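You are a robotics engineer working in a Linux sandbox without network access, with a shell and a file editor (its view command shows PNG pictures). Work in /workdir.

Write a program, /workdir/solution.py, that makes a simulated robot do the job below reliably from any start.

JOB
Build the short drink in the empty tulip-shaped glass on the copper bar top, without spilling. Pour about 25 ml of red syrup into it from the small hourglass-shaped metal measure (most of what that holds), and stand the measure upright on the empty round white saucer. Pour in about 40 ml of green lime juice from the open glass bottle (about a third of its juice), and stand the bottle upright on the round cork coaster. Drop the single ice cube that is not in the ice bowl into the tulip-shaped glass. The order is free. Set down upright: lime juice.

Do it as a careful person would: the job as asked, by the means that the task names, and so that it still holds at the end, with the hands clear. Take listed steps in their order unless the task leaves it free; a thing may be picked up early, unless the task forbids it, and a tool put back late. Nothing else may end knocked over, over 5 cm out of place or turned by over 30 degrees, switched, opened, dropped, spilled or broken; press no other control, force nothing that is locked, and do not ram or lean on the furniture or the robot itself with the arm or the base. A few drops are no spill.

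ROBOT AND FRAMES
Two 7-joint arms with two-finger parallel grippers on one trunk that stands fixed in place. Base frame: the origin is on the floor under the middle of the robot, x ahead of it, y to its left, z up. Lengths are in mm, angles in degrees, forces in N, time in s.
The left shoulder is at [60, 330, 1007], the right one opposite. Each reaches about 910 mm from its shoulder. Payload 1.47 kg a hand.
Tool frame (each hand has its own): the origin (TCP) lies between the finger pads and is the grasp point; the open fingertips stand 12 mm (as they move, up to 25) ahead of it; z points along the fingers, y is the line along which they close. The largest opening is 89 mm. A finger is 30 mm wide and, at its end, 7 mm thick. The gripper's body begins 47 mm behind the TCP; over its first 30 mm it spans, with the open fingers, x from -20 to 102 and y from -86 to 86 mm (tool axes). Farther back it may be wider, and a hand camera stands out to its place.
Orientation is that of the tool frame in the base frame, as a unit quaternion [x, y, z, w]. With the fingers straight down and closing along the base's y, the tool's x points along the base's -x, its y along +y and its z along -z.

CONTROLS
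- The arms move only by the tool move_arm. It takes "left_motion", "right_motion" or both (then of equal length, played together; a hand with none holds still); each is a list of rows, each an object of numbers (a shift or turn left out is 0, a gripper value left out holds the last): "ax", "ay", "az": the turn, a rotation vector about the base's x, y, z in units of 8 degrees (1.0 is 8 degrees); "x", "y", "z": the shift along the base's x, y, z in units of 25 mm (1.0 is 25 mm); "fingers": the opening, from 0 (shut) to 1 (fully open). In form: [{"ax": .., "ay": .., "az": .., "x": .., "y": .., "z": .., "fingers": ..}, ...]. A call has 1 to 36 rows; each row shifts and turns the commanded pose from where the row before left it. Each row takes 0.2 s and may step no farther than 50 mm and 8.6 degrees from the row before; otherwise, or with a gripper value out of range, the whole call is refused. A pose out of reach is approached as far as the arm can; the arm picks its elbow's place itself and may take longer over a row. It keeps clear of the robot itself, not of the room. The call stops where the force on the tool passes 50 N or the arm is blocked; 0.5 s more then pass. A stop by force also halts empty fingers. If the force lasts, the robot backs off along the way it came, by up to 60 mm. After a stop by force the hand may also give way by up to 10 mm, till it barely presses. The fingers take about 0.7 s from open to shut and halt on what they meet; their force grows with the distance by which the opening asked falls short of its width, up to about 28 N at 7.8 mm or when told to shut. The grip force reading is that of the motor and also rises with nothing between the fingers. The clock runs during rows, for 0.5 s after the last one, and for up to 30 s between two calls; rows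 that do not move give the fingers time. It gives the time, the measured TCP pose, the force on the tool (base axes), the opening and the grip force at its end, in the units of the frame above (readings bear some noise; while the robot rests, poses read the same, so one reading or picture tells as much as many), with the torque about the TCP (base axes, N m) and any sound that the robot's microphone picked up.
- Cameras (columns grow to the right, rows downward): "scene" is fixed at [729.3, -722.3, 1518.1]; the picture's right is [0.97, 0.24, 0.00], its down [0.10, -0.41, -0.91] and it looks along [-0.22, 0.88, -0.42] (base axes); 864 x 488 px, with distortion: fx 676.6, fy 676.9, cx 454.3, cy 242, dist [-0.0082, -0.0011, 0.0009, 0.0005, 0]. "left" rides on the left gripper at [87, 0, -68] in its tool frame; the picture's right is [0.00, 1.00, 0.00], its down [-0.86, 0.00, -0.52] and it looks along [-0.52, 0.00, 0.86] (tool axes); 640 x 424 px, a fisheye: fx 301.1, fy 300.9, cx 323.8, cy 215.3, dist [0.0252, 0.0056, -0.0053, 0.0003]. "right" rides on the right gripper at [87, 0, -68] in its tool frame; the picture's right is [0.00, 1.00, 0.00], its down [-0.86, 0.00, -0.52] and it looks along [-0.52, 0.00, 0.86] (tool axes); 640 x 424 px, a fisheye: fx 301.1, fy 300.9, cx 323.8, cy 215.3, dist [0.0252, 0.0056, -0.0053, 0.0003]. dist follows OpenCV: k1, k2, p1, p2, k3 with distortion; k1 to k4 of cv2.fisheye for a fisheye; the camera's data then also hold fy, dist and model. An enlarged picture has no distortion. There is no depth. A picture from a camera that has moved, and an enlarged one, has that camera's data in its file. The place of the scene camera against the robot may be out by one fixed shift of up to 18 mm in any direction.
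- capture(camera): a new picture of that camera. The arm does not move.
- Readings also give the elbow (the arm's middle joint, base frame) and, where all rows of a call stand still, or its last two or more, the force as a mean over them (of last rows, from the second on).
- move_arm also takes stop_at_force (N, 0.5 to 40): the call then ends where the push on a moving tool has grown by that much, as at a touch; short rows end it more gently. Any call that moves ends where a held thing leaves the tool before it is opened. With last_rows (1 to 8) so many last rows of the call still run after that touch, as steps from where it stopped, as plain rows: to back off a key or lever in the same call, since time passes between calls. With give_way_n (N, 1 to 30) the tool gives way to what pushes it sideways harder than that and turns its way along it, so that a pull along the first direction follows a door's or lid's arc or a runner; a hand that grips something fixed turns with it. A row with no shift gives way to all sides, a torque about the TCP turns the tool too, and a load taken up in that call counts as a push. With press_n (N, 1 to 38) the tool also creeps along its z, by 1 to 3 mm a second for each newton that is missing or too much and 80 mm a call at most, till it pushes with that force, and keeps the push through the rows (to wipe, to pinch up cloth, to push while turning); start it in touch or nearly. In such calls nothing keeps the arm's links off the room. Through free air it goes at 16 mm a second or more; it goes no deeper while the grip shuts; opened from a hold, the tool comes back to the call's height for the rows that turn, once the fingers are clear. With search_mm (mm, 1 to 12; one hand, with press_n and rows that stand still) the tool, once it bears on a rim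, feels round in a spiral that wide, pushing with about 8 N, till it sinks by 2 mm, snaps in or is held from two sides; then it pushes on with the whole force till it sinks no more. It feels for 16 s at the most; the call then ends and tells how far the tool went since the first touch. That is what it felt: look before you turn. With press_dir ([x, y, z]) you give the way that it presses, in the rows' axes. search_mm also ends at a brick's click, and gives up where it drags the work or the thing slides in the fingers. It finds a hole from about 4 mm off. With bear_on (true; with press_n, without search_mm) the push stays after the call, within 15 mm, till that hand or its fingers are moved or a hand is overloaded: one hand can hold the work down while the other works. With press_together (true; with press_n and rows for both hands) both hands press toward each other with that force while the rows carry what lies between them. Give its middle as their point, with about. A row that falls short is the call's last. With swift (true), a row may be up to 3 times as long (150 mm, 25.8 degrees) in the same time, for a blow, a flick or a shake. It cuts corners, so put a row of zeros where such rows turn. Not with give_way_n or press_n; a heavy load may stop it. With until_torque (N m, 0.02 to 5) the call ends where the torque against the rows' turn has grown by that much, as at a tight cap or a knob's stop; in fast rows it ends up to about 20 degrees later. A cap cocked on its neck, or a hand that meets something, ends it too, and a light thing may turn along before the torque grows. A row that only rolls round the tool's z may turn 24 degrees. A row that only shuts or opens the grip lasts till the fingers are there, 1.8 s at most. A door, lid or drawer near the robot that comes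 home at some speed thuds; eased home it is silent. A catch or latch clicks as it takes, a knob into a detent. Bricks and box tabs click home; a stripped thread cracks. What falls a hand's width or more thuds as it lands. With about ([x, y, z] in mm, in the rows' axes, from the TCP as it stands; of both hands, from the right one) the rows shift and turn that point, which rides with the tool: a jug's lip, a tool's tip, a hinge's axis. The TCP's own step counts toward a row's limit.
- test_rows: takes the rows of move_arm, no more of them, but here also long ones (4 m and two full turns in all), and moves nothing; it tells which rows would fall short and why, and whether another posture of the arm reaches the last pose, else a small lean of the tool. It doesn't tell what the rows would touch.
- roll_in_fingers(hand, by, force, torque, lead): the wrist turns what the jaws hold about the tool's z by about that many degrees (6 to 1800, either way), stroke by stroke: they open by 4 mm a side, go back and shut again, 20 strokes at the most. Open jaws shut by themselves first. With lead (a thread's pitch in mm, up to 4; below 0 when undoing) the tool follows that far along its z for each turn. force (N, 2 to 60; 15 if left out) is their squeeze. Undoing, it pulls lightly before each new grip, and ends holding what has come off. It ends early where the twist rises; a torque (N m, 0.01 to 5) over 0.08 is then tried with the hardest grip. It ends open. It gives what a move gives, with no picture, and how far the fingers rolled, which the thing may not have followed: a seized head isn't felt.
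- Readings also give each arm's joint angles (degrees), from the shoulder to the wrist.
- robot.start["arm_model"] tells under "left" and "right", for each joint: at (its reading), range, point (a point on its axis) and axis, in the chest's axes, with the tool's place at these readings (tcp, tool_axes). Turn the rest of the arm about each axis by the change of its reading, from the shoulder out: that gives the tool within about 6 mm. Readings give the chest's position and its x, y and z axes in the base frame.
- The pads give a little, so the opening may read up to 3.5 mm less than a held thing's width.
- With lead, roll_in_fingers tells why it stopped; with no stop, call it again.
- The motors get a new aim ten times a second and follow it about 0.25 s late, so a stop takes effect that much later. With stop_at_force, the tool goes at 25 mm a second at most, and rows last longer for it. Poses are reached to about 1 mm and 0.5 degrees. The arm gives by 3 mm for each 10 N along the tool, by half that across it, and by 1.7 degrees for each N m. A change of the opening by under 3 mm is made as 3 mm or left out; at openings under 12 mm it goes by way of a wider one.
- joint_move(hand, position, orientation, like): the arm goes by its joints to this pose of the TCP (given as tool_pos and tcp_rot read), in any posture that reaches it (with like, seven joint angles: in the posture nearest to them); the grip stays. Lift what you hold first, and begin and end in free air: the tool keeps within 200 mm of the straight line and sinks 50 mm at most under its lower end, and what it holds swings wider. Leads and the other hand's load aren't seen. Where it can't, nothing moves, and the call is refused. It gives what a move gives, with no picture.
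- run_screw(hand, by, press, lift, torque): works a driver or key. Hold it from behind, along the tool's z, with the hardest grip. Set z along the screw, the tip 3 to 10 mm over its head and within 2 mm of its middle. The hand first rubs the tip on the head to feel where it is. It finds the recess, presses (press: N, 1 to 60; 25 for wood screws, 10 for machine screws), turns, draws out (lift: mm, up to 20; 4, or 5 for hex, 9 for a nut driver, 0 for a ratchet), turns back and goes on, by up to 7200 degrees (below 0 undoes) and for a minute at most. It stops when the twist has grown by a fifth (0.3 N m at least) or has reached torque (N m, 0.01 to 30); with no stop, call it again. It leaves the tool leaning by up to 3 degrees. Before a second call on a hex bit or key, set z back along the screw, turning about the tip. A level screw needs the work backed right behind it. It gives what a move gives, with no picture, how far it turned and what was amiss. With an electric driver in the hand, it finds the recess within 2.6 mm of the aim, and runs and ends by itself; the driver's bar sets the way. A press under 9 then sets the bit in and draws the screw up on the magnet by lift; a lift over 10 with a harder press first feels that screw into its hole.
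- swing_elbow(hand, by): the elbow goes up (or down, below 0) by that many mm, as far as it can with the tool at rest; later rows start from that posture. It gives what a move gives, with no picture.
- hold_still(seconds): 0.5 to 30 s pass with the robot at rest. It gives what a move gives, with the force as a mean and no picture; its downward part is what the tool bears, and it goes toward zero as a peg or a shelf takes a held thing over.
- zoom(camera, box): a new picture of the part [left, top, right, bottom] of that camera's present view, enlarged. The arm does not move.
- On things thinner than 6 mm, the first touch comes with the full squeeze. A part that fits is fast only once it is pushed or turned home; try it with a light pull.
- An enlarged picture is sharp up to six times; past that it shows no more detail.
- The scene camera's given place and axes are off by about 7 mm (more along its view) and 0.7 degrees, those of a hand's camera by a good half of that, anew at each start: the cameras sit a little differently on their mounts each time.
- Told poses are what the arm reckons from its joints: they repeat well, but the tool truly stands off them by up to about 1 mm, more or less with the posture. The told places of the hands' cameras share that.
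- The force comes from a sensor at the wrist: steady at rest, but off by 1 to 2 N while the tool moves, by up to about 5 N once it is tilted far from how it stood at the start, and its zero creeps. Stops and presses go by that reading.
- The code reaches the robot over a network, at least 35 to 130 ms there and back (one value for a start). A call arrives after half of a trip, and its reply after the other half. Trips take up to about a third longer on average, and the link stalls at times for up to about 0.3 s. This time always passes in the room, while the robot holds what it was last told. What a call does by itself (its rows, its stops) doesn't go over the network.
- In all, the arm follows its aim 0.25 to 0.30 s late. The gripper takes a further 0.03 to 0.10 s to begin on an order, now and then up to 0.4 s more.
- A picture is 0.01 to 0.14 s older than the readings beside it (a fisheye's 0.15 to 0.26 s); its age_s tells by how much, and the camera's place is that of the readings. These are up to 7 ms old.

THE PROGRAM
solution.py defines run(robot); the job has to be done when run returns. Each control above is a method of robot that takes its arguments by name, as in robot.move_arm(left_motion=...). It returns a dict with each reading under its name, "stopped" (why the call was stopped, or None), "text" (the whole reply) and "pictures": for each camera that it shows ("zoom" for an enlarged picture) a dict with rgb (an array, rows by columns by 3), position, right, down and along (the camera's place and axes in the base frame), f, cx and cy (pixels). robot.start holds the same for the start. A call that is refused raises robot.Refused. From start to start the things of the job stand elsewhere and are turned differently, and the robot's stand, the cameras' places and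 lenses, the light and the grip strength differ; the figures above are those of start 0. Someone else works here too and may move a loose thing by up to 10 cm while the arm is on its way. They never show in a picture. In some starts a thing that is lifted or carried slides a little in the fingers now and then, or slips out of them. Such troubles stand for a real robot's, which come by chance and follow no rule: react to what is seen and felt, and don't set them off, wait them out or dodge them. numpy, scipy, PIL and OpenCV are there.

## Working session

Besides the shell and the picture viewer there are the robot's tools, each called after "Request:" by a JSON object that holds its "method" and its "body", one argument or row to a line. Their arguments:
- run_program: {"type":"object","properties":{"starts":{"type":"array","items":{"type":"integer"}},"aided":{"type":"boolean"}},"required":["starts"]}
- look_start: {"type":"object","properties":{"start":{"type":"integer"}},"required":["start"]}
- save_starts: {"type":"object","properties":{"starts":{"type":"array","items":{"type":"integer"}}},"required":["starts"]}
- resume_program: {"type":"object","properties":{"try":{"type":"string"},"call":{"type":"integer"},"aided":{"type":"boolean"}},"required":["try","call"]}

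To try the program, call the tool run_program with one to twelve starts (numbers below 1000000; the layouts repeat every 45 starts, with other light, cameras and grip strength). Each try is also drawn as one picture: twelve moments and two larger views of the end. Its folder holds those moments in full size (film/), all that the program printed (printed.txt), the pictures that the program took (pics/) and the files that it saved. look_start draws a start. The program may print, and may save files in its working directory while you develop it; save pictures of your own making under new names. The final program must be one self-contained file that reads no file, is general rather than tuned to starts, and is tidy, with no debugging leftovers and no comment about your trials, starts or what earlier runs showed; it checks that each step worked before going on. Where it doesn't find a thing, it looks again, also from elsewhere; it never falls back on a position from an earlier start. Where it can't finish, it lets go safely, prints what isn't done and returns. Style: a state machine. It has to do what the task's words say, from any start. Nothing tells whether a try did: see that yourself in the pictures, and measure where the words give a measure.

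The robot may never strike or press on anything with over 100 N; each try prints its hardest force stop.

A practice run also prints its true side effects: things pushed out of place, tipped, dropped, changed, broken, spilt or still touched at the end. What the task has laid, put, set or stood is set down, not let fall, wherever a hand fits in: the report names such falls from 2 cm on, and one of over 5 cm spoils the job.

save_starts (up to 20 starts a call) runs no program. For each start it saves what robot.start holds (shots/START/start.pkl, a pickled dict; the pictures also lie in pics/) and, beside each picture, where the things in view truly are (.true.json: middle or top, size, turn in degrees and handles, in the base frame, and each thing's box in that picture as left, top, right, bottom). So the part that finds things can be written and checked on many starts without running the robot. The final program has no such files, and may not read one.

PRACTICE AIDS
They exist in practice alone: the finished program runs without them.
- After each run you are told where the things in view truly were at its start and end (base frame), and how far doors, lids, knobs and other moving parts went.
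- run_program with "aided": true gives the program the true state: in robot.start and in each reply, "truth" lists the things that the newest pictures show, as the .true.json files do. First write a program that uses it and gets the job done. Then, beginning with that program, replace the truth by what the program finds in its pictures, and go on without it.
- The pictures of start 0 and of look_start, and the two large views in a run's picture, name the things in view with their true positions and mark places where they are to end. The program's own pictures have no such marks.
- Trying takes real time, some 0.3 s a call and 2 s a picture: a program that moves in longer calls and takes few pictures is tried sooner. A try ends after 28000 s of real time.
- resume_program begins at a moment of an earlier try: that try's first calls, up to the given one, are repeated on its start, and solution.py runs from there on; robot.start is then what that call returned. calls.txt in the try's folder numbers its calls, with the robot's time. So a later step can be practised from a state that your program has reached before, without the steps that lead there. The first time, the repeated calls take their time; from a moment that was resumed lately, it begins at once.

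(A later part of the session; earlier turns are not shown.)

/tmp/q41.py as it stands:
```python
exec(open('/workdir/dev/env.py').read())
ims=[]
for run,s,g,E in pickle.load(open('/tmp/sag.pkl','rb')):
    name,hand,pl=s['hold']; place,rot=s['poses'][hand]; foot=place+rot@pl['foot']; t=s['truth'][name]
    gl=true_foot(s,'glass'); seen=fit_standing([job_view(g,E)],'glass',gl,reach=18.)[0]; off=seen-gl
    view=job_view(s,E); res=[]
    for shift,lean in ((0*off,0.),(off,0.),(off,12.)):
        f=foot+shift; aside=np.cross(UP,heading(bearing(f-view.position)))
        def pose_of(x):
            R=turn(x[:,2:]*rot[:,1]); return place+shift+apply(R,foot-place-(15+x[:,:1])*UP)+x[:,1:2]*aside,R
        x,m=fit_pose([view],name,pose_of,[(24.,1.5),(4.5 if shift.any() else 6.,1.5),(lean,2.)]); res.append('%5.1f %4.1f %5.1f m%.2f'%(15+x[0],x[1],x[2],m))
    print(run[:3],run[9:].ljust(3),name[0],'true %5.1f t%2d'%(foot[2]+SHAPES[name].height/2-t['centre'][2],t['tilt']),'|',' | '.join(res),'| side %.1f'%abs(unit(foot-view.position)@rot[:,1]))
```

```bash
cd /workdir; cat parts/a_head.py; cat dev/x_job.py; cat dev/x_sunk.py; cat dev/x_way.py; cat dev/env.py; cat dev/verify.py
```

```text
"""Builds a short drink: syrup from the measure, lime juice from the bottle, one ice cube.

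The hand cameras survey the bar top, a sampling planner picks the arm, the grasp and the way
for each step, and the free hand watches the level in the glass while the other one pours.
Lengths are in mm, volumes in ml, angles in degrees (joint angles in radians).
"""
import itertools
from contextlib import suppress
from dataclasses import dataclass, replace
from enum import Enum, auto
from functools import cached_property

import cv2
import numpy as np
from scipy import ndimage, optimize
from scipy.spatial import cKDTree
from scipy.spatial.distance import cdist
from scipy.spatial.transform import Rotation

HANDS = ("left", "right")
OTHER = dict(zip(HANDS, HANDS[::-1]))
TABLE = 940.0                       # height of the bar top
TABLE_FRONT = 310.0                 # nothing of the bar lies nearer to the robot
TALLEST = 265.0                     # nothing on the bar top is taller
STAND_HEIGHT = 6.0                  # of the coaster, and of the well of the saucer
UP = np.array([0.0, 0.0, 1.0])
MAX_OPENING = 89.0


class Trouble(Exception):
    """A step did not work out."""


class NoWay(Trouble):
    """No free way was found for an arm."""


# ---------------------------------------------------------------- geometry

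def unit(v):
    return v / np.linalg.norm(v, axis=-1, keepdims=True)


def heading(yaw, pitch=0.0):
    """Unit vectors with this compass direction that point `pitch` below the level."""
    a, p = np.broadcast_arrays(np.radians(yaw), np.radians(pitch))
    return np.stack([np.cos(a) * np.cos(p), np.sin(a) * np.cos(p), -np.sin(p)], -1)


def bearing(v):
    return np.degrees(np.arctan2(v[..., 1], v[..., 0]))


def wrap(angle):
    return (angle + 180.0) % 360.0 - 180.0


def tool_axes(yaw, pitch):
    """Tool orientation: fingers along the heading, closing level, camera on top."""
    z, x = heading(yaw, pitch), heading(yaw, np.asarray(pitch) - 90.0)
    return np.stack([x, np.cross(z, x), z], -1)


def turn(rotvec):
    """Rotation matrices of rotation vectors given in degrees."""
    rotvec = np.asarray(rotvec, float)
    flat = Rotation.from_rotvec(rotvec.reshape(-1, 3), degrees=True).as_matrix()
    return flat.reshape(rotvec.shape + (3,))


def turn_between(start, end):
    """Rotation vectors (degrees, base axes) that take one orientation to the other."""
    m = end @ np.swapaxes(start, -1, -2)
    return Rotation.from_matrix(m.reshape(-1, 3, 3)).as_rotvec(degrees=True).reshape(m.shape[:-1])


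def apply(matrix, v):
    return (matrix @ v[..., None])[..., 0]


def as_balls(centres, radii):
    """A list of balls (x, y, z, radius)."""
    return np.concatenate([centres, np.broadcast_to(radii, centres.shape[:-1])[..., None]], -1).reshape(-1, 4)


def on_table(xy, height=0.0):
    xy = np.asarray(xy, float)
    return np.concatenate([xy, (np.zeros(xy.shape[:-1]) + TABLE + height)[..., None]], -1)


import pickle, sys, time, traceback
NAMES = {'glass':'tulip glass','measure':'spirit measure','bottle':'lime juice bottle','cube':'ice cube','coaster':'coaster','saucer':'saucer'}
LOG = open('log.txt', 'w'); T0 = time.time(); NCALL = [0]; TRUTH = {}; SHOTS = []; JOB = []; STEPS = []
np.set_printoptions(precision=1, suppress=True, linewidth=200)
def log(*a): print('%4.0f #%d t%.1f' % (time.time()-T0, NCALL[0], JOB[0].rig.state['clock'] if JOB else 0), *a, file=LOG, flush=True)
def foot_of(n):
    t = TRUTH.get(NAMES[n]); return None if t is None else np.r_[t['centre'][:2], t['foot_top_z'][0]]
def note_truth(r):
    for t in r.get('truth', []):
        key = t['name'] if t['name'] in NAMES.values() else (t['name'], round(t['centre'][0], -1), round(t['centre'][1], -1))
        if key == 'ice cube' and t['centre'][2] > 975 and t['centre'][1] < -700: continue
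        held = NAMES[JOB[0].hold.name] if JOB and JOB[0].hold else None
        if key in NAMES.values() and key in TRUTH and np.linalg.norm(np.subtract(t['centre'], TRUTH[key]['centre'])) > 2.5 and key not in (held, 'ice cube'): log('   MOVED', key, TRUTH[key]['centre'], t['centre'])
        TRUTH[key] = t
def spy(owner, name):
    def deco(f):
        old = owner[name] if isinstance(owner, dict) else getattr(owner, name)
        new = lambda *a, **k: f(old, *a, **k)
        owner.__setitem__(name, new) if isinstance(owner, dict) else setattr(owner, name, new)
    return deco
G = run.__globals__
@spy(Rig, 'call')
def _(old, self, control, **k):
    try: r = old(self, control, **k)
    except Trouble as e: log('   refused', str(e)[:160]); raise
    note_truth(r); NCALL[0] += 1
    JOINTS.append((NCALL[0], control, k, {h: (self.joints(h), *self.pose(h), self.opening(h), self.state[h+'_gripper_force']) for h in HANDS}))
    extra = [x for x in r['text'].split('\n') if x and not x.startswith(('right_', 'chest', 'left_', 'clock', 'left joints allow', 'right joints allow')) and control not in ('capture', 'zoom')]
    extra = [x[:130] for x in extra if 'as much as was asked' not in x]
    if extra: log('   ', control, extra)
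    return r
@spy(Rig, 'joint_step')
def _(old, self, hand, q):
    q0 = self.joints(hand); off = old(self, hand, q); STEPS.append((hand, q0, q, self.joints(hand), off))
    if off > 25: log('   step', hand, 'to', np.degrees(q), 'got', np.degrees(self.joints(hand)), 'off %.0f' % off)
    return off
@spy(Scout, 'view')
def _(old, self, hand, picture):
    v = old(self, hand, picture); h = JOB[0].hold
    SHOTS.append(dict(picture, hand=hand, state=STATE[0], call=NCALL[0], clock=self.rig.state['clock'], balls=v.balls, poses={s: self.rig.pose(s) for s in HANDS},
        truth={k: TRUTH.get(n) for k, n in NAMES.items()}, hold=h and (h.name, h.hand, {k: h.plan[k][0] for k in ('foot', 'pitch') if len(h.plan)})))
    return v
@spy(Scout, 'aim')
def _(old, self, hand, eye, *a):
    ok = old(self, hand, eye, *a)
    if not ok: log('   no aim', hand, eye)
    return ok
@spy(Scout, 'watch')
def _(old, self, hand, targets, room, balls, outlines):
    old(self, hand, targets, room, balls, outlines); p, R = self.rig.pose(hand); eye = p+R@CAMERA_AT; d = eye-targets.mean(0)
    log('   watch', hand, 'away %.0f elev %.0f from %.0f hidden %.2f' % (np.linalg.norm(d), np.degrees(np.arcsin(unit(d)[2])), bearing(d), hidden_share(eye[None], targets, room, balls)[0]))
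@spy(G, 'fit_standing')
def _(old, views, name, foot, *a, **k):
    r = old(views, name, foot, *a, **k)
    if k.get('reach', 0) > 10 and not (STATE[0] == 'pour' and sys._getframe(3).f_code.co_name == 'follow' and r[2] > 0.22): log('   confirm', name, 'match %.2f' % r[2], 'off', (r[0]-foot)[:2], 'err', None if foot_of(name) is None else (r[0]-foot_of(name))[:2])
    return r
@spy(G, 'fit_sunk')
def _(old, view, name, foot):
    r = old(view, name, foot); t = TRUTH.get(NAMES[name])
    log('   sunk %.1f' % r, *(() if t is None else ('true %.1f' % (foot[2]+SHAPES[name].height/2-t['centre'][2]),)))
    return r
@spy(Job, 'read_gauge')
def _(old, self, gauge):
    z0 = self.level; old(self, gauge); n = self.hold.name
    log('   level %.1f -> %.1f, poured %.1f ml' % (z0, self.level, POURS[n].amount - self.to_pour[n]))
@spy(Rig, 'play')
def _(old, self, hand, places, rots, **k):
    arm = self.arms[hand]; q0 = self.joints(hand); r = old(self, hand, places, rots, **k)
    if not r:
        q = arm.follow(q0[None], np.array(places)[None], np.array(rots)[None])[0][0, -1]; d = np.linalg.norm(arm.forward(q)[0]-arm.forward(self.joints(hand))[0], axis=1).max()
        if d > 20: log('   drift %.0f from' % d, np.degrees(q0).round(), 'thought', np.degrees(q).round(), 'got', np.degrees(self.joints(hand)).round())
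    return r
def in_hand(tag):
    h = JOB[0].hold; t = TRUTH.get(NAMES[h.name]); p, R = JOB[0].rig.pose(h.hand); up = tool_axes(0.0, h.plan['pitch'][0])[2]
    if t: log('   in hand', tag, 'tilt', t['tilt'], 'middle off', (t['centre']-p)@R-h.plan['foot'][0]-up*SHAPES[h.name].height/2, 'w %.1f F %.0f' % (JOB[0].rig.opening(h.hand), JOB[0].rig.state[h.hand+'_gripper_force']))
@spy(G, 'cube_share')
def _(old, *a):
    r = old(*a); log('   cube share %.2f' % r); return r
TOPS = []
@spy(G, 'drink_top')
def _(old, *a):
    r = old(*a); TOPS.append(r)
    if STATE[0] == 'drop' and len(TOPS) > 1: log('   top changed %.2f, pale before %.2f after %.2f' % (np.mean(np.abs(r-TOPS[-2]).max(1) > 0.2), *(np.mean(t[:, 1] > np.percentile(t[:, 1], 20)+0.5) for t in TOPS[-2:])))
    return r
@spy(Sweep, 'find')
def _(old, self, name, *a):
    r = old(self, name, *a); log('   find', name, r and r[0], 'err', None if r is None or foot_of(name) is None else (r[0]-foot_of(name))[:2]); return r
@spy(Sweep, 'clutter')
def _(old, self, things):
    H = old(self, things); HEIGHTS[0] = H.astype(np.uint16); np.save('heights%d.npy' % NCALL[0], H.astype(np.float16)); return H
@spy(G, 'plan_moves')
def _(old, *a):
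    mv = old(*a); pickle.dump((a[1].things, a[1].cube_yaw, a[2:5]), open('plan%d.pkl' % NCALL[0], 'wb'))
    log('   plan', ' | '.join(f"{m.name[0]}{m.hand[0].upper()}{'P' if m.pours else ''}>{'S' if m.spot is None else m.spot[:2].astype(int)} w{m.plan['width'][0]:.0f} p{m.plan['pitch'][0]:.0f} c{m.plan['cost'][0]:.1f}" for m in mv or [])); return mv
@spy(Rig, 'lower')
def _(old, self, hand, place, rot):
    old(self, hand, place, rot); log('   lowered', self.pose(hand)[0]-place)
STATE = ['']; HEIGHTS = [None]; SNAPS = {}; JOINTS = []
def plain(b): return None if b is None else {k: np.array(v) for k, v in b.items()}
def snapshot(job, state):
    h = job.hold
    SNAPS[NCALL[0]] = pickle.dumps(dict(state=state, heights=HEIGHTS[0], room=job.room and (job.room.things, job.room.cube_yaw), errors=job.scout.errors, rests=job.scout.rests,
        job={k: v for k, v in vars(job).items() if k not in ('rig', 'scout', 'room', 'moves', 'hold', 'survey')},
        moves=[(m.name, m.pours, m.spot, m.hand, plain(m.plan)) for m in job.moves or []],
        hold=h and {k: plain(v) if k in ('plan', 'hint') else v for k, v in vars(h).items() if k not in ('rig', 'scout', 'room', 'pace')}))
    pickle.dump(SNAPS, open('snaps.pkl', 'wb'))
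def _state(name):
    @spy(Job, name)
    def _(old, self):
        snapshot(self, name); STATE[0] = name; h = self.hold; log(name.upper(), *((h.name, h.hand, 'width %.1f' % self.rig.opening(h.hand)) if h else ()))
        try: return old(self)
        except Trouble as e: log('  TROUBLE', e); raise
for _s in State:
    if _s is not State.DONE: _state(_s.name.lower())
def run(robot):
    job = MAKE(robot); JOB.append(job); note_truth(robot.start)
    try:
        job.run(); log('END', job.to_pour, job.to_stand); EXTRA(job)
    except Exception: log(traceback.format_exc()[-900:]); raise
    finally:
        pickle.dump((SHOTS, job.scout.errors, TRUTH, STEPS), open('shots.pkl', 'wb')); pickle.dump(JOINTS, open('joints.pkl', 'wb'))
def EXTRA(job): pass
def MAKE(robot): return Job(robot)
@spy(G, 'fit_pose')
def _(old, views, name, pose_of, spans):
    r = old(views, name, pose_of, spans)
    if len(spans) == 2: log('   sunk fit', name, r[0] + [15, 0], 'match %.2f' % r[1], 'tilt', (TRUTH.get(NAMES[name]) or {}).get('tilt'))
    return r
@spy(Planner, 'approaches')
def _(old, self, plans, name, q, turned):
    r = old(self, plans, name, q, turned)
    log('   approach turned %.1f' % turned, 'aside %.1f cost %.1f' % (r['grasp_yaw'][0] - plans['grasp_yaw'][0] - turned, r['cost'][0]) if len(r) else 'BARRED')
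    if not len(r): pickle.dump((plain(plans), name, q, turned, self.room.things, self.room.cube_yaw, self.room.other), open('barred%d.pkl' % NCALL[0], 'wb'))
    return r
import pickle,sys,time,glob; sys.path.insert(0,'/workdir/dev')
for f in sorted(glob.glob('/workdir/parts/*.py')): exec(compile(open(f).read(),f,'exec'))
from mont import mont
np.set_printoptions(precision=1,suppress=True,linewidth=180)
NAMES={'glass':'tulip glass','measure':'spirit measure','bottle':'lime juice bottle','cube':'ice cube','coaster':'coaster','saucer':'saucer'}
def shots(run): return pickle.load(open(f'/workdir/runs/{run}/shots.pkl','rb'))
def surveyed(run): return pickle.load(open(f'/workdir/runs/{run}/survey.pkl','rb'))
def true_heights(T,m=3):
    H=np.zeros((len(Room.GRID[0]),len(Room.GRID[1])))
    for k,t in T.items():
        if isinstance(k,tuple) and t.get('foot_top_z',[0,0])[1]>TABLE:
            c=t['centre']; r=max(t['size'][:2])/2
            H=np.maximum(H,(t['foot_top_z'][1]-TABLE)*(np.hypot(Room.GRID[0][:,None]-c[0],Room.GRID[1]-c[1])<r+m))
    return H
def true_things(T): return {k:np.r_[T[v]['centre'][:2],T[v]['foot_top_z'][0]] for k,v in NAMES.items()}
_ARMS={}
def arms_of(st):
    if not _ARMS: _ARMS.update({h:Arm(st['arm_model'][h],np.array(st['chest position']),np.random.default_rng(0)) for h in HANDS})
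    return _ARMS
def to_view(s,arms):
    balls=[]
    for h in HANDS:
        c,r,_,_=arms[h].body(s['joints'][h],s.get('openings',{}).get(h,89.))
        if h==s['hand']:
            p,R=s['pose']; hb,hr=hand_balls(s.get('openings',{}).get(h,89.)); c[len(Arm.LINKS):]=p+hb@R.T
            keep=np.ones(len(r),bool); keep[len(Arm.LINKS):len(Arm.LINKS)+2]=False; c,r=c[keep],r[keep]
        balls.append(np.c_[c,r+2])
    return View(s,s['hand'],np.concatenate(balls))
def load_views(run):
    views,T,st=surveyed(run); arms=arms_of(st)
    return [to_view(s,arms) for s in views],T,st
import os
def calibrated(run):
    V,T,st=load_views(run); f=f'/workdir/runs/{run}/mount.pkl'
    if not os.path.exists(f): pickle.dump(mount_errors(V),open(f,'wb'))
    E=pickle.load(open(f,'rb'))
    return [v.mount(E[v.camera]) for v in V],T,st,E
def job_shots(run):
    S,E,T,ST=pickle.load(open(f'/workdir/runs/{run}/shots.pkl','rb')); return S,E,T,ST
def job_view(s,E): return View(s,s['hand'],s['balls']).mount(E[s['hand']])
def true_foot(s,n): t=s['truth'][n]; return np.r_[t['centre'][:2],t['foot_top_z'][0]]
def scatter(x,y,c,lx='',ly='',size=560):
    im=np.full((size,size,3),255,np.uint8); x0,x1,y0,y1=x.min(),x.max(),y.min(),y.max()
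    cols=cv2.applyColorMap(np.clip(c*255,0,255).astype(np.uint8)[:,None],cv2.COLORMAP_TURBO)[:,0]
    for i in np.argsort(c): cv2.circle(im,(int(20+(x[i]-x0)/(x1-x0)*(size-40)),int(size-20-(y[i]-y0)/(y1-y0)*(size-50))),3,cols[i].tolist(),-1)
    cv2.putText(im,f'{lx} {x0:.0f}..{x1:.0f}  {ly} {y0:.0f}..{y1:.0f}',(5,16),0,0.55,(0,0,0),1); cv2.rectangle(im,(0,0),(size-1,size-1),(0,0,0)); return im
# usage: verify.py RUNNO [start:x,y ...]  -> levels measured from the try's own enlarged pictures, and a montage
import sys,json
args=sys.argv[1:]
exec(open('/workdir/dev/env.py').read())
from lay import truth
moved={int(a.split(':')[0]):[float(v) for v in a.split(':')[1].split(',')] for a in args[1:] if ':' in a}
only=[int(a) for a in args[1:] if ':' not in a]
def load(f):
    p=json.load(open(f)); p['rgb']=cv2.imread(f[:-4]+'png')[...,::-1].copy(); return View(p,'zoom',np.array([[0,0,-5000.,1]]))
def crop(v,foot,text):
    im=v.rgb[...,::-1].copy(); G=SHAPES['glass']
    arc=heading(bearing(foot-v.position)+np.array([-12.,12.]))
    for z in (15,20,25,30,35,40):
        a,b=v.project(foot+z*UP+G.bore_at(max(z,17))*arc).astype(int); cv2.line(im,tuple(a),tuple(b),(255,255,0) if z%10 else (0,255,0),1)
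    c=v.project(foot+32*UP); h=v.focal[0]*46/np.linalg.norm(foot-v.position)
    im=cv2.warpAffine(im,np.array([[1,0,h-c[0]],[0,1,h-c[1]]]),(int(2*h),int(2*h))); im=cv2.resize(im,(210,210),interpolation=cv2.INTER_AREA)
    cv2.putText(im,text,(3,14),0,0.45,(255,255,255),1); return im
rows=[]
for d in sorted(glob.glob(f'/workdir/runs/{args[0]}_*'),key=lambda d:int(d.split('start')[1])):
    s=int(d.split('start')[1])
    if only and s not in only: continue
    g=on_table(moved.get(s,[t for t in truth(s%45) if t['name']=='tulip glass'][0]['centre'][:2]))
    groups=[]
    for f in sorted(glob.glob(d+'/pics/*zoom.json')):
        v=load(f)
        if groups and np.linalg.norm(groups[-1][-1].position-v.position)<1: groups[-1].append(v)
        else: groups.append([v])
    level=0.; out=[]; ims=[]; G=SHAPES['glass']
    for grp in groups:
        if len(grp)<3: continue
        foot,_,m=fit_standing([grp[0]],'glass',g,reach=18.)
        if m<0.16: continue
        sag=abs(grp[1].focal[0]/grp[0].focal[0]-1)>0.15
        if level and not sag:
            ims.append(crop(grp[-1],foot,f'{s} cube')); continue
        grp=grp[2:] if sag else grp[1:]
        try:
            gauge=Gauge(grp[0],foot); level and gauge.find_level(level); gauge.start=gauge.level
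            ml=[gauge.follow(v) or G.volume_at(gauge.level)-G.volume_at(gauge.start) for v in grp[1:]]
        except Trouble as e: out.append(str(e)); continue
        if not ml: continue
        level=gauge.level; out.append(('juice' if sag else 'syrup')+' %.1f->%.1f mm: '%(gauge.start,level)+' '.join('%.0f'%x for x in ml))
        ims.append(crop(grp[-1],foot,f'{s} %.0f ml, {level+MENISCUS:.1f}'%ml[-1]))
    print(s,' | '.join(out),'| total %.0f'%G.volume_at(level),flush=True)
    rows+=(ims+[np.zeros((210,210,3),np.uint8)]*3)[:3] if len(ims)<=3 else [ims[0],*ims[-2:]]
rows+=[np.zeros((210,210,3),np.uint8)]*(-len(rows)%6)
cv2.imwrite('/workdir/view/a.png',np.vstack([np.hstack(rows[i:i+6]) for i in range(0,len(rows),6)]))
```

```bash
cd /workdir; export OMP_NUM_THREADS=1 OPENBLAS_NUM_THREADS=1; time python3 /tmp/q41.py; cat parts/b_things.py | sed -n 1,170p
```

```text
070 164 b true   0.3 t 0 |   0.7 -0.1   0.0 m0.29 |   0.1 -1.1   0.0 m0.27 |   0.1 -1.1  -0.2 m0.27 | side 0.7
071 166 b true   0.1 t 0 |   1.3 -2.0   0.0 m0.32 |  -0.5 -0.2   0.0 m0.27 |  -0.5 -0.2   0.3 m0.27 | side 0.7
071 167 b true  -0.5 t 0 |   0.1 -1.3   0.0 m0.40 |  -0.1 -0.0   0.0 m0.38 |   0.0 -0.9   2.0 m0.38 | side 0.5
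071 168 b true   1.4 t 0 |   2.6 -2.6   0.0 m0.24 |   6.0 -2.4   0.0 m0.21 |   6.0 -2.4   0.0 m0.21 | side 0.9
071 169 b true  -0.4 t 0 |   0.4 -1.7   0.0 m0.36 |  -0.6 -0.6   0.0 m0.30 |  -0.6 -0.6  -0.1 m0.30 | side 0.8
071 170 b true  -0.4 t 0 |  -1.3 -2.3   0.0 m0.33 |  -1.9  0.1   0.0 m0.33 |  -1.9  0.1   0.5 m0.33 | side 0.6
071 171 b true   0.1 t 0 |  -2.5  1.1   0.0 m0.27 |  -2.0  1.5   0.0 m0.28 |  -2.0  1.5   0.0 m0.28 | side 0.8
071 172 b true  -0.1 t 0 |   0.3 -0.8   0.0 m0.35 |  -0.6 -0.3   0.0 m0.32 |  -0.6 -0.3   0.5 m0.32 | side 0.8
087 208 b true   0.5 t 1 |  -1.9 -2.8   0.0 m0.38 |  -3.0  0.0   0.0 m0.37 |  -3.0  0.0  -0.1 m0.37 | side 0.9
087 211 b true  -0.4 t 0 |   1.0  1.0   0.0 m0.33 |   0.0  1.8   0.0 m0.31 |   0.0  1.8   0.6 m0.31 | side 0.7
088 178 b true  -0.6 t 0 |   3.7 -6.0   0.0 m0.36 |  -1.4 -2.7   0.0 m0.28 |  -1.5 -1.7   1.6 m0.29 | side 0.8
088 208 b true   0.5 t 0 |  -0.7 -1.2   0.0 m0.32 |  -1.2  1.4   0.0 m0.33 |  -1.2  1.4   0.1 m0.33 | side 0.9
088 210 b true   1.4 t 0 |   1.3 -1.5   0.0 m0.30 |   0.6  1.2   0.0 m0.28 |   0.6  1.2   0.2 m0.28 | side 0.7
088 212 b true  -0.6 t 0 |   2.9 -2.6   0.0 m0.42 |  -0.4 -1.5   0.0 m0.35 |  -0.4 -1.5   0.1 m0.35 | side 0.7
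089 119 m true  -0.2 t 0 |   6.0 -3.3   0.0 m0.34 |   1.2 -1.7   0.0 m0.26 |   1.3 -0.2  -2.3 m0.28 | side 0.7
089 119 b true   0.0 t 1 |   3.1 -2.6   0.0 m0.38 |   1.9  1.3   0.0 m0.27 |   1.9  1.3   0.4 m0.27 | side 0.8
089 168 m true   3.0 t 6 |   2.8  1.6   0.0 m0.33 |   1.8 -0.0   0.0 m0.30 |   2.7 -0.2  -8.2 m0.33 | side 0.0
089 168 b true  -0.6 t 0 |  -0.1  2.0   0.0 m0.36 |  -0.6  4.5   0.0 m0.33 |  -0.6  4.5  -0.2 m0.33 | side 0.9
089 171 m true   2.8 t 2 |   2.1 -0.3   0.0 m0.46 |   2.8  1.0   0.0 m0.45 |   3.1  2.9  -3.8 m0.49 | side 0.6
089 171 b true  24.4 t 5 |  19.8 -2.0   0.0 m0.18 |  20.6 -1.7   0.0 m0.18 |  21.6  2.9   4.9 m0.26 | side 0.7
089 195 m true   0.4 t 0 |   2.8 -1.5   0.0 m0.35 |   0.2 -0.1   0.0 m0.31 |   0.1 -0.3   1.0 m0.31 | side 0.3
089 195 b true   0.2 t 0 |   1.3 -1.1   0.0 m0.27 |   0.1  2.4   0.0 m0.27 |   0.1  2.4  -0.1 m0.27 | side 0.8
089 210 m true   2.0 t 1 |   3.1 -1.7   0.0 m0.26 |   1.9 -0.7   0.0 m0.24 |   1.9 -0.7   0.2 m0.24 | side 0.2
089 210 b true  -0.9 t 0 |   0.1 -0.5   0.0 m0.34 |  -0.5  0.2   0.0 m0.30 |  -0.5  0.2   0.1 m0.30 | side 0.8
# ---------------------------------------------------------------- the things of the job

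@dataclass(frozen=True)
class Shape:
    """A thing that is round about its upright axis; profiles are (height, radius) pairs."""
    outside: tuple
    inside: tuple = ()
    clear: bool = False     # of clear glass, so that its foot is lost among other edges while it stands

    @property
    def height(self):
        return self.outside[-1][0]

    @property
    def radius(self):
        return max(r for _, r in self.outside)

    @property
    def rim(self):
        return self.outside[-1][1]

    def radius_at(self, z):
        return np.interp(z, *np.transpose(self.outside))

    def bore_at(self, z):
        return np.interp(z, *np.transpose(self.inside))

    def _slices(self):
        edges = np.linspace(self.inside[0][0], self.height, 401)
        z = (edges[1:] + edges[:-1]) / 2
        return edges, z, self.bore_at(z), edges[1] - edges[0]

    def volume_at(self, level):
        edges, _, r, dz = self._slices()
        return np.interp(level, edges, np.r_[0, np.cumsum(np.pi * r * r * dz)]) / 1000

    def holds(self, tilt):
        """What stays inside at this tilt."""
        _, z, r, dz = self._slices()
        slope = np.tan(np.radians(np.clip(tilt, 0.01, 89.99)))
        dry = np.clip((self.inside[-1][1] - (self.height - z) / slope) / r, -1, 1)
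        return float(np.sum(r * r * (np.arccos(dry) - dry * np.sqrt(1 - dry * dry))) * dz / 1000)

    def tilt_for(self, volume):
        """The tilt at which this much stays inside."""
        tilts = np.arange(90.0, -0.1, -0.25)
        return float(np.interp(volume, [self.holds(t) for t in tilts], tilts))

    def skin(self, spacing, around):
        """Points on the outside, from the middle of the foot, with the axis as z."""
        z = np.linspace(0, self.height, int(np.ceil(self.height / spacing)) + 1)[:, None, None]
        rings = self.radius_at(z) * heading(np.arange(around) * 360.0 / around) + z * UP
        return np.r_[np.zeros((1, 3)), rings.reshape(-1, 3)]

    def ring(self, z):
        """Points round the outside at this height."""
        return self.radius_at(z) * heading(np.arange(0, 360, 45.0)) + z * UP

    def lines(self, eye, standing):
        """Points and directions of the lines that it shows to an eye: its rim, its foot and its two sides."""
        points, directions = [], []
        for z, radius in [self.outside[-1]] + ([] if self.clear and standing else [self.outside[0]]):
            angles = np.linspace(0, 360, int(2.5 * radius), endpoint=False)
            points.append(radius * heading(angles) + z * UP)
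            directions.append(heading(angles + 90.0))
        z = np.arange(2.0, self.height - 1.0, 3.0)
        radius, slope = self.radius_at(z), self.radius_at(z + 0.5) - self.radius_at(z - 0.5)
        cosine = (radius + slope * (eye[2] - z)) / np.hypot(*eye[:2])
        z, radius, slope, cosine = (values[np.abs(cosine) < 0.9, None] for values in (z, radius, slope, cosine))
        for side in (-1, 1):
            out = heading(bearing(eye) + side * np.degrees(np.arccos(cosine[:, 0])))
            points.append(radius * out + z * UP)
            directions.append(slope * out + UP)
        return np.concatenate(points), np.concatenate(directions)

    @cached_property
    def _distances(self):
        out, z = np.meshgrid(np.arange(200.0), np.arange(300.0), indexing="ij")
        free = (z > self.height) | (out > self.radius_at(z))
        cavity = (z > self.inside[0][0]) & (out < self.bore_at(z) - 0.5) if self.inside else False
        return [ndimage.distance_transform_edt(mask).astype(np.float32) for mask in (free, free | cavity)]

    def distance(self, foot, points, hollow=False):
        """How far points are from this thing, as a solid or as a vessel, with its foot at that place."""
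        out = np.hypot(points[..., 0] - foot[0], points[..., 1] - foot[1])
        return self._distances[hollow][np.minimum(out + 0.5, 199).astype(np.int32),
                                       np.clip(points[..., 2] - foot[2] + 0.5, 0, 299).astype(np.int32)]


class Cube(Shape):
    """A cube, which counts as round where only the room that it takes matters."""

    def lines(self, eye, standing):
        half, steps = self.height / 2, np.linspace(-0.8, 0.8, 12)[:, None]
        points, directions = [], []
        for a, b in itertools.combinations(np.r_[np.eye(3), -np.eye(3)], 2):
            if a @ b == 0 and max((eye - half * UP) @ a, (eye - half * UP) @ b) > half:
                points.append(half * (UP + a + b + steps * np.cross(a, b)))
                directions.append(np.tile(np.cross(a, b), (len(steps), 1)))
        return np.concatenate(points), np.concatenate(directions)


SHAPES = {
    "glass": Shape(((0, 23), (6, 24), (12, 30), (22, 34), (40, 31.5), (68, 25), (86, 27), (110, 35)),
                   ((9.5, 20), (14, 28), (22, 32), (40, 29.5), (68, 23), (86, 25), (110, 33.3)), clear=True),
    "measure": Shape(((0, 19.5), (31, 9), (34, 9), (88, 22)), ((35, 8.2), (88, 21.2))),
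    "bottle": Shape(((0, 35.5), (79, 35.5), (148, 22.5), (155, 25), (169, 25)),
                    ((5, 33.3), (79, 33.3), (148, 20.3), (155, 22), (169, 22)), clear=True),
    "cube": Cube(((0, 17), (25, 17))),
    "coaster": Shape(((0, 50), (6, 50))),
    "saucer": Shape(((0, 35), (20, 75)), ((6, 31), (20, 72))),
}


@dataclass(frozen=True)
class Grip:
    """A way to hold a thing. Pairs are ranges that the planner draws from."""
    lowest: tuple       # height on the thing of the lower edge of the pads
    pitch: tuple        # how far the fingers point below the level
    ahead: tuple        # how far the thing's axis lies ahead of the TCP
    opening: tuple      # of the fingers on their way in
    width: float        # of the thing between the pads
    cost: tuple         # of choosing it, at the least and at the most pitch
    suits: bool = True  # whether the thing's task can be done in this hold, or it can only be moved


@dataclass(frozen=True)
class Pour:
    """What is poured from a vessel, and how."""
    amount: float
    slack: float        # by which it may fall short
    most_tilt: float
    pause_tilt: float   # at which it is held while the drink is gauged
    dip: float          # of the room kept under it, this much is given up once it is seen not to have sunk
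    sides: dict         # ways that it may be tipped, from the heading of the fingers, with their costs
    lip_path: tuple     # (tilt, how far the lip is then short of the middle of the glass) pairs


@dataclass(frozen=True)
class Task:
    """Where a thing is to go, and how it can be held."""
    stand: str
    stand_heights: tuple    # range for the height of its foot, over that of the stand, when it is let go
    stand_slack: float      # how far from the middle of the stand it may be put
    sag: float              # room kept under it, in case it sinks in the fingers
    grips: tuple


POURS = {
    "measure": Pour(25.0, 6.0, 62.0, 0.0, 14.0, {0.0: 0.0, -20.0: 0.7, 20.0: 0.7, -50.0: 5.0, 50.0: 5.0},
                    ((0, 0), (25, -3), (40, 0), (62, 8))),
    "bottle": Pour(40.0, 4.5, 94.0, 79.0, 0.0, {-90.0: 0.0, 90.0: 0.0}, ((0, 10), (90, 10))),
}
TASKS = {
    "cube": Task("glass", (88.0, 112.0), 0.0, 0.0, (
        Grip((8, 8), (45, 90), (10, 14), (46, 64), 26.0, (0, 0)),)),
    "measure": Task("saucer", (6.0, 6.0), 4.0, 14.0, (
        Grip((18.5, 18.5), (17, 28), (5, 12), (40, 66), 27.0, (0, 2)),          # by the waist
        Grip((18.5, 18.5), (28, 40), (5, 12), (40, 66), 27.0, (2, 6)),          # steeper, where it may come to lean
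        Grip((64, 66), (8, 70), (7, 13), (58, 72), 43.0, (12, 12)),             # by the rim
        Grip((66, 66), (60, 90), (6, 12), (58, 72), 43.0, (13, 13), False))),
    "bottle": Task("coaster", (6.0, 6.0), 8.0, 30.0, (
        Grip((38, 48), (9, 25), (4, 9), (89, 89), 71.0, (0, 0)),                # by the body
        Grip((132, 132), (0, 90), (4, 11), (66, 80), 50.0, (1, 1), False))),    # by the neck
}
real	0m5.421s
user	0m4.696s
sys	0m0.922s
```

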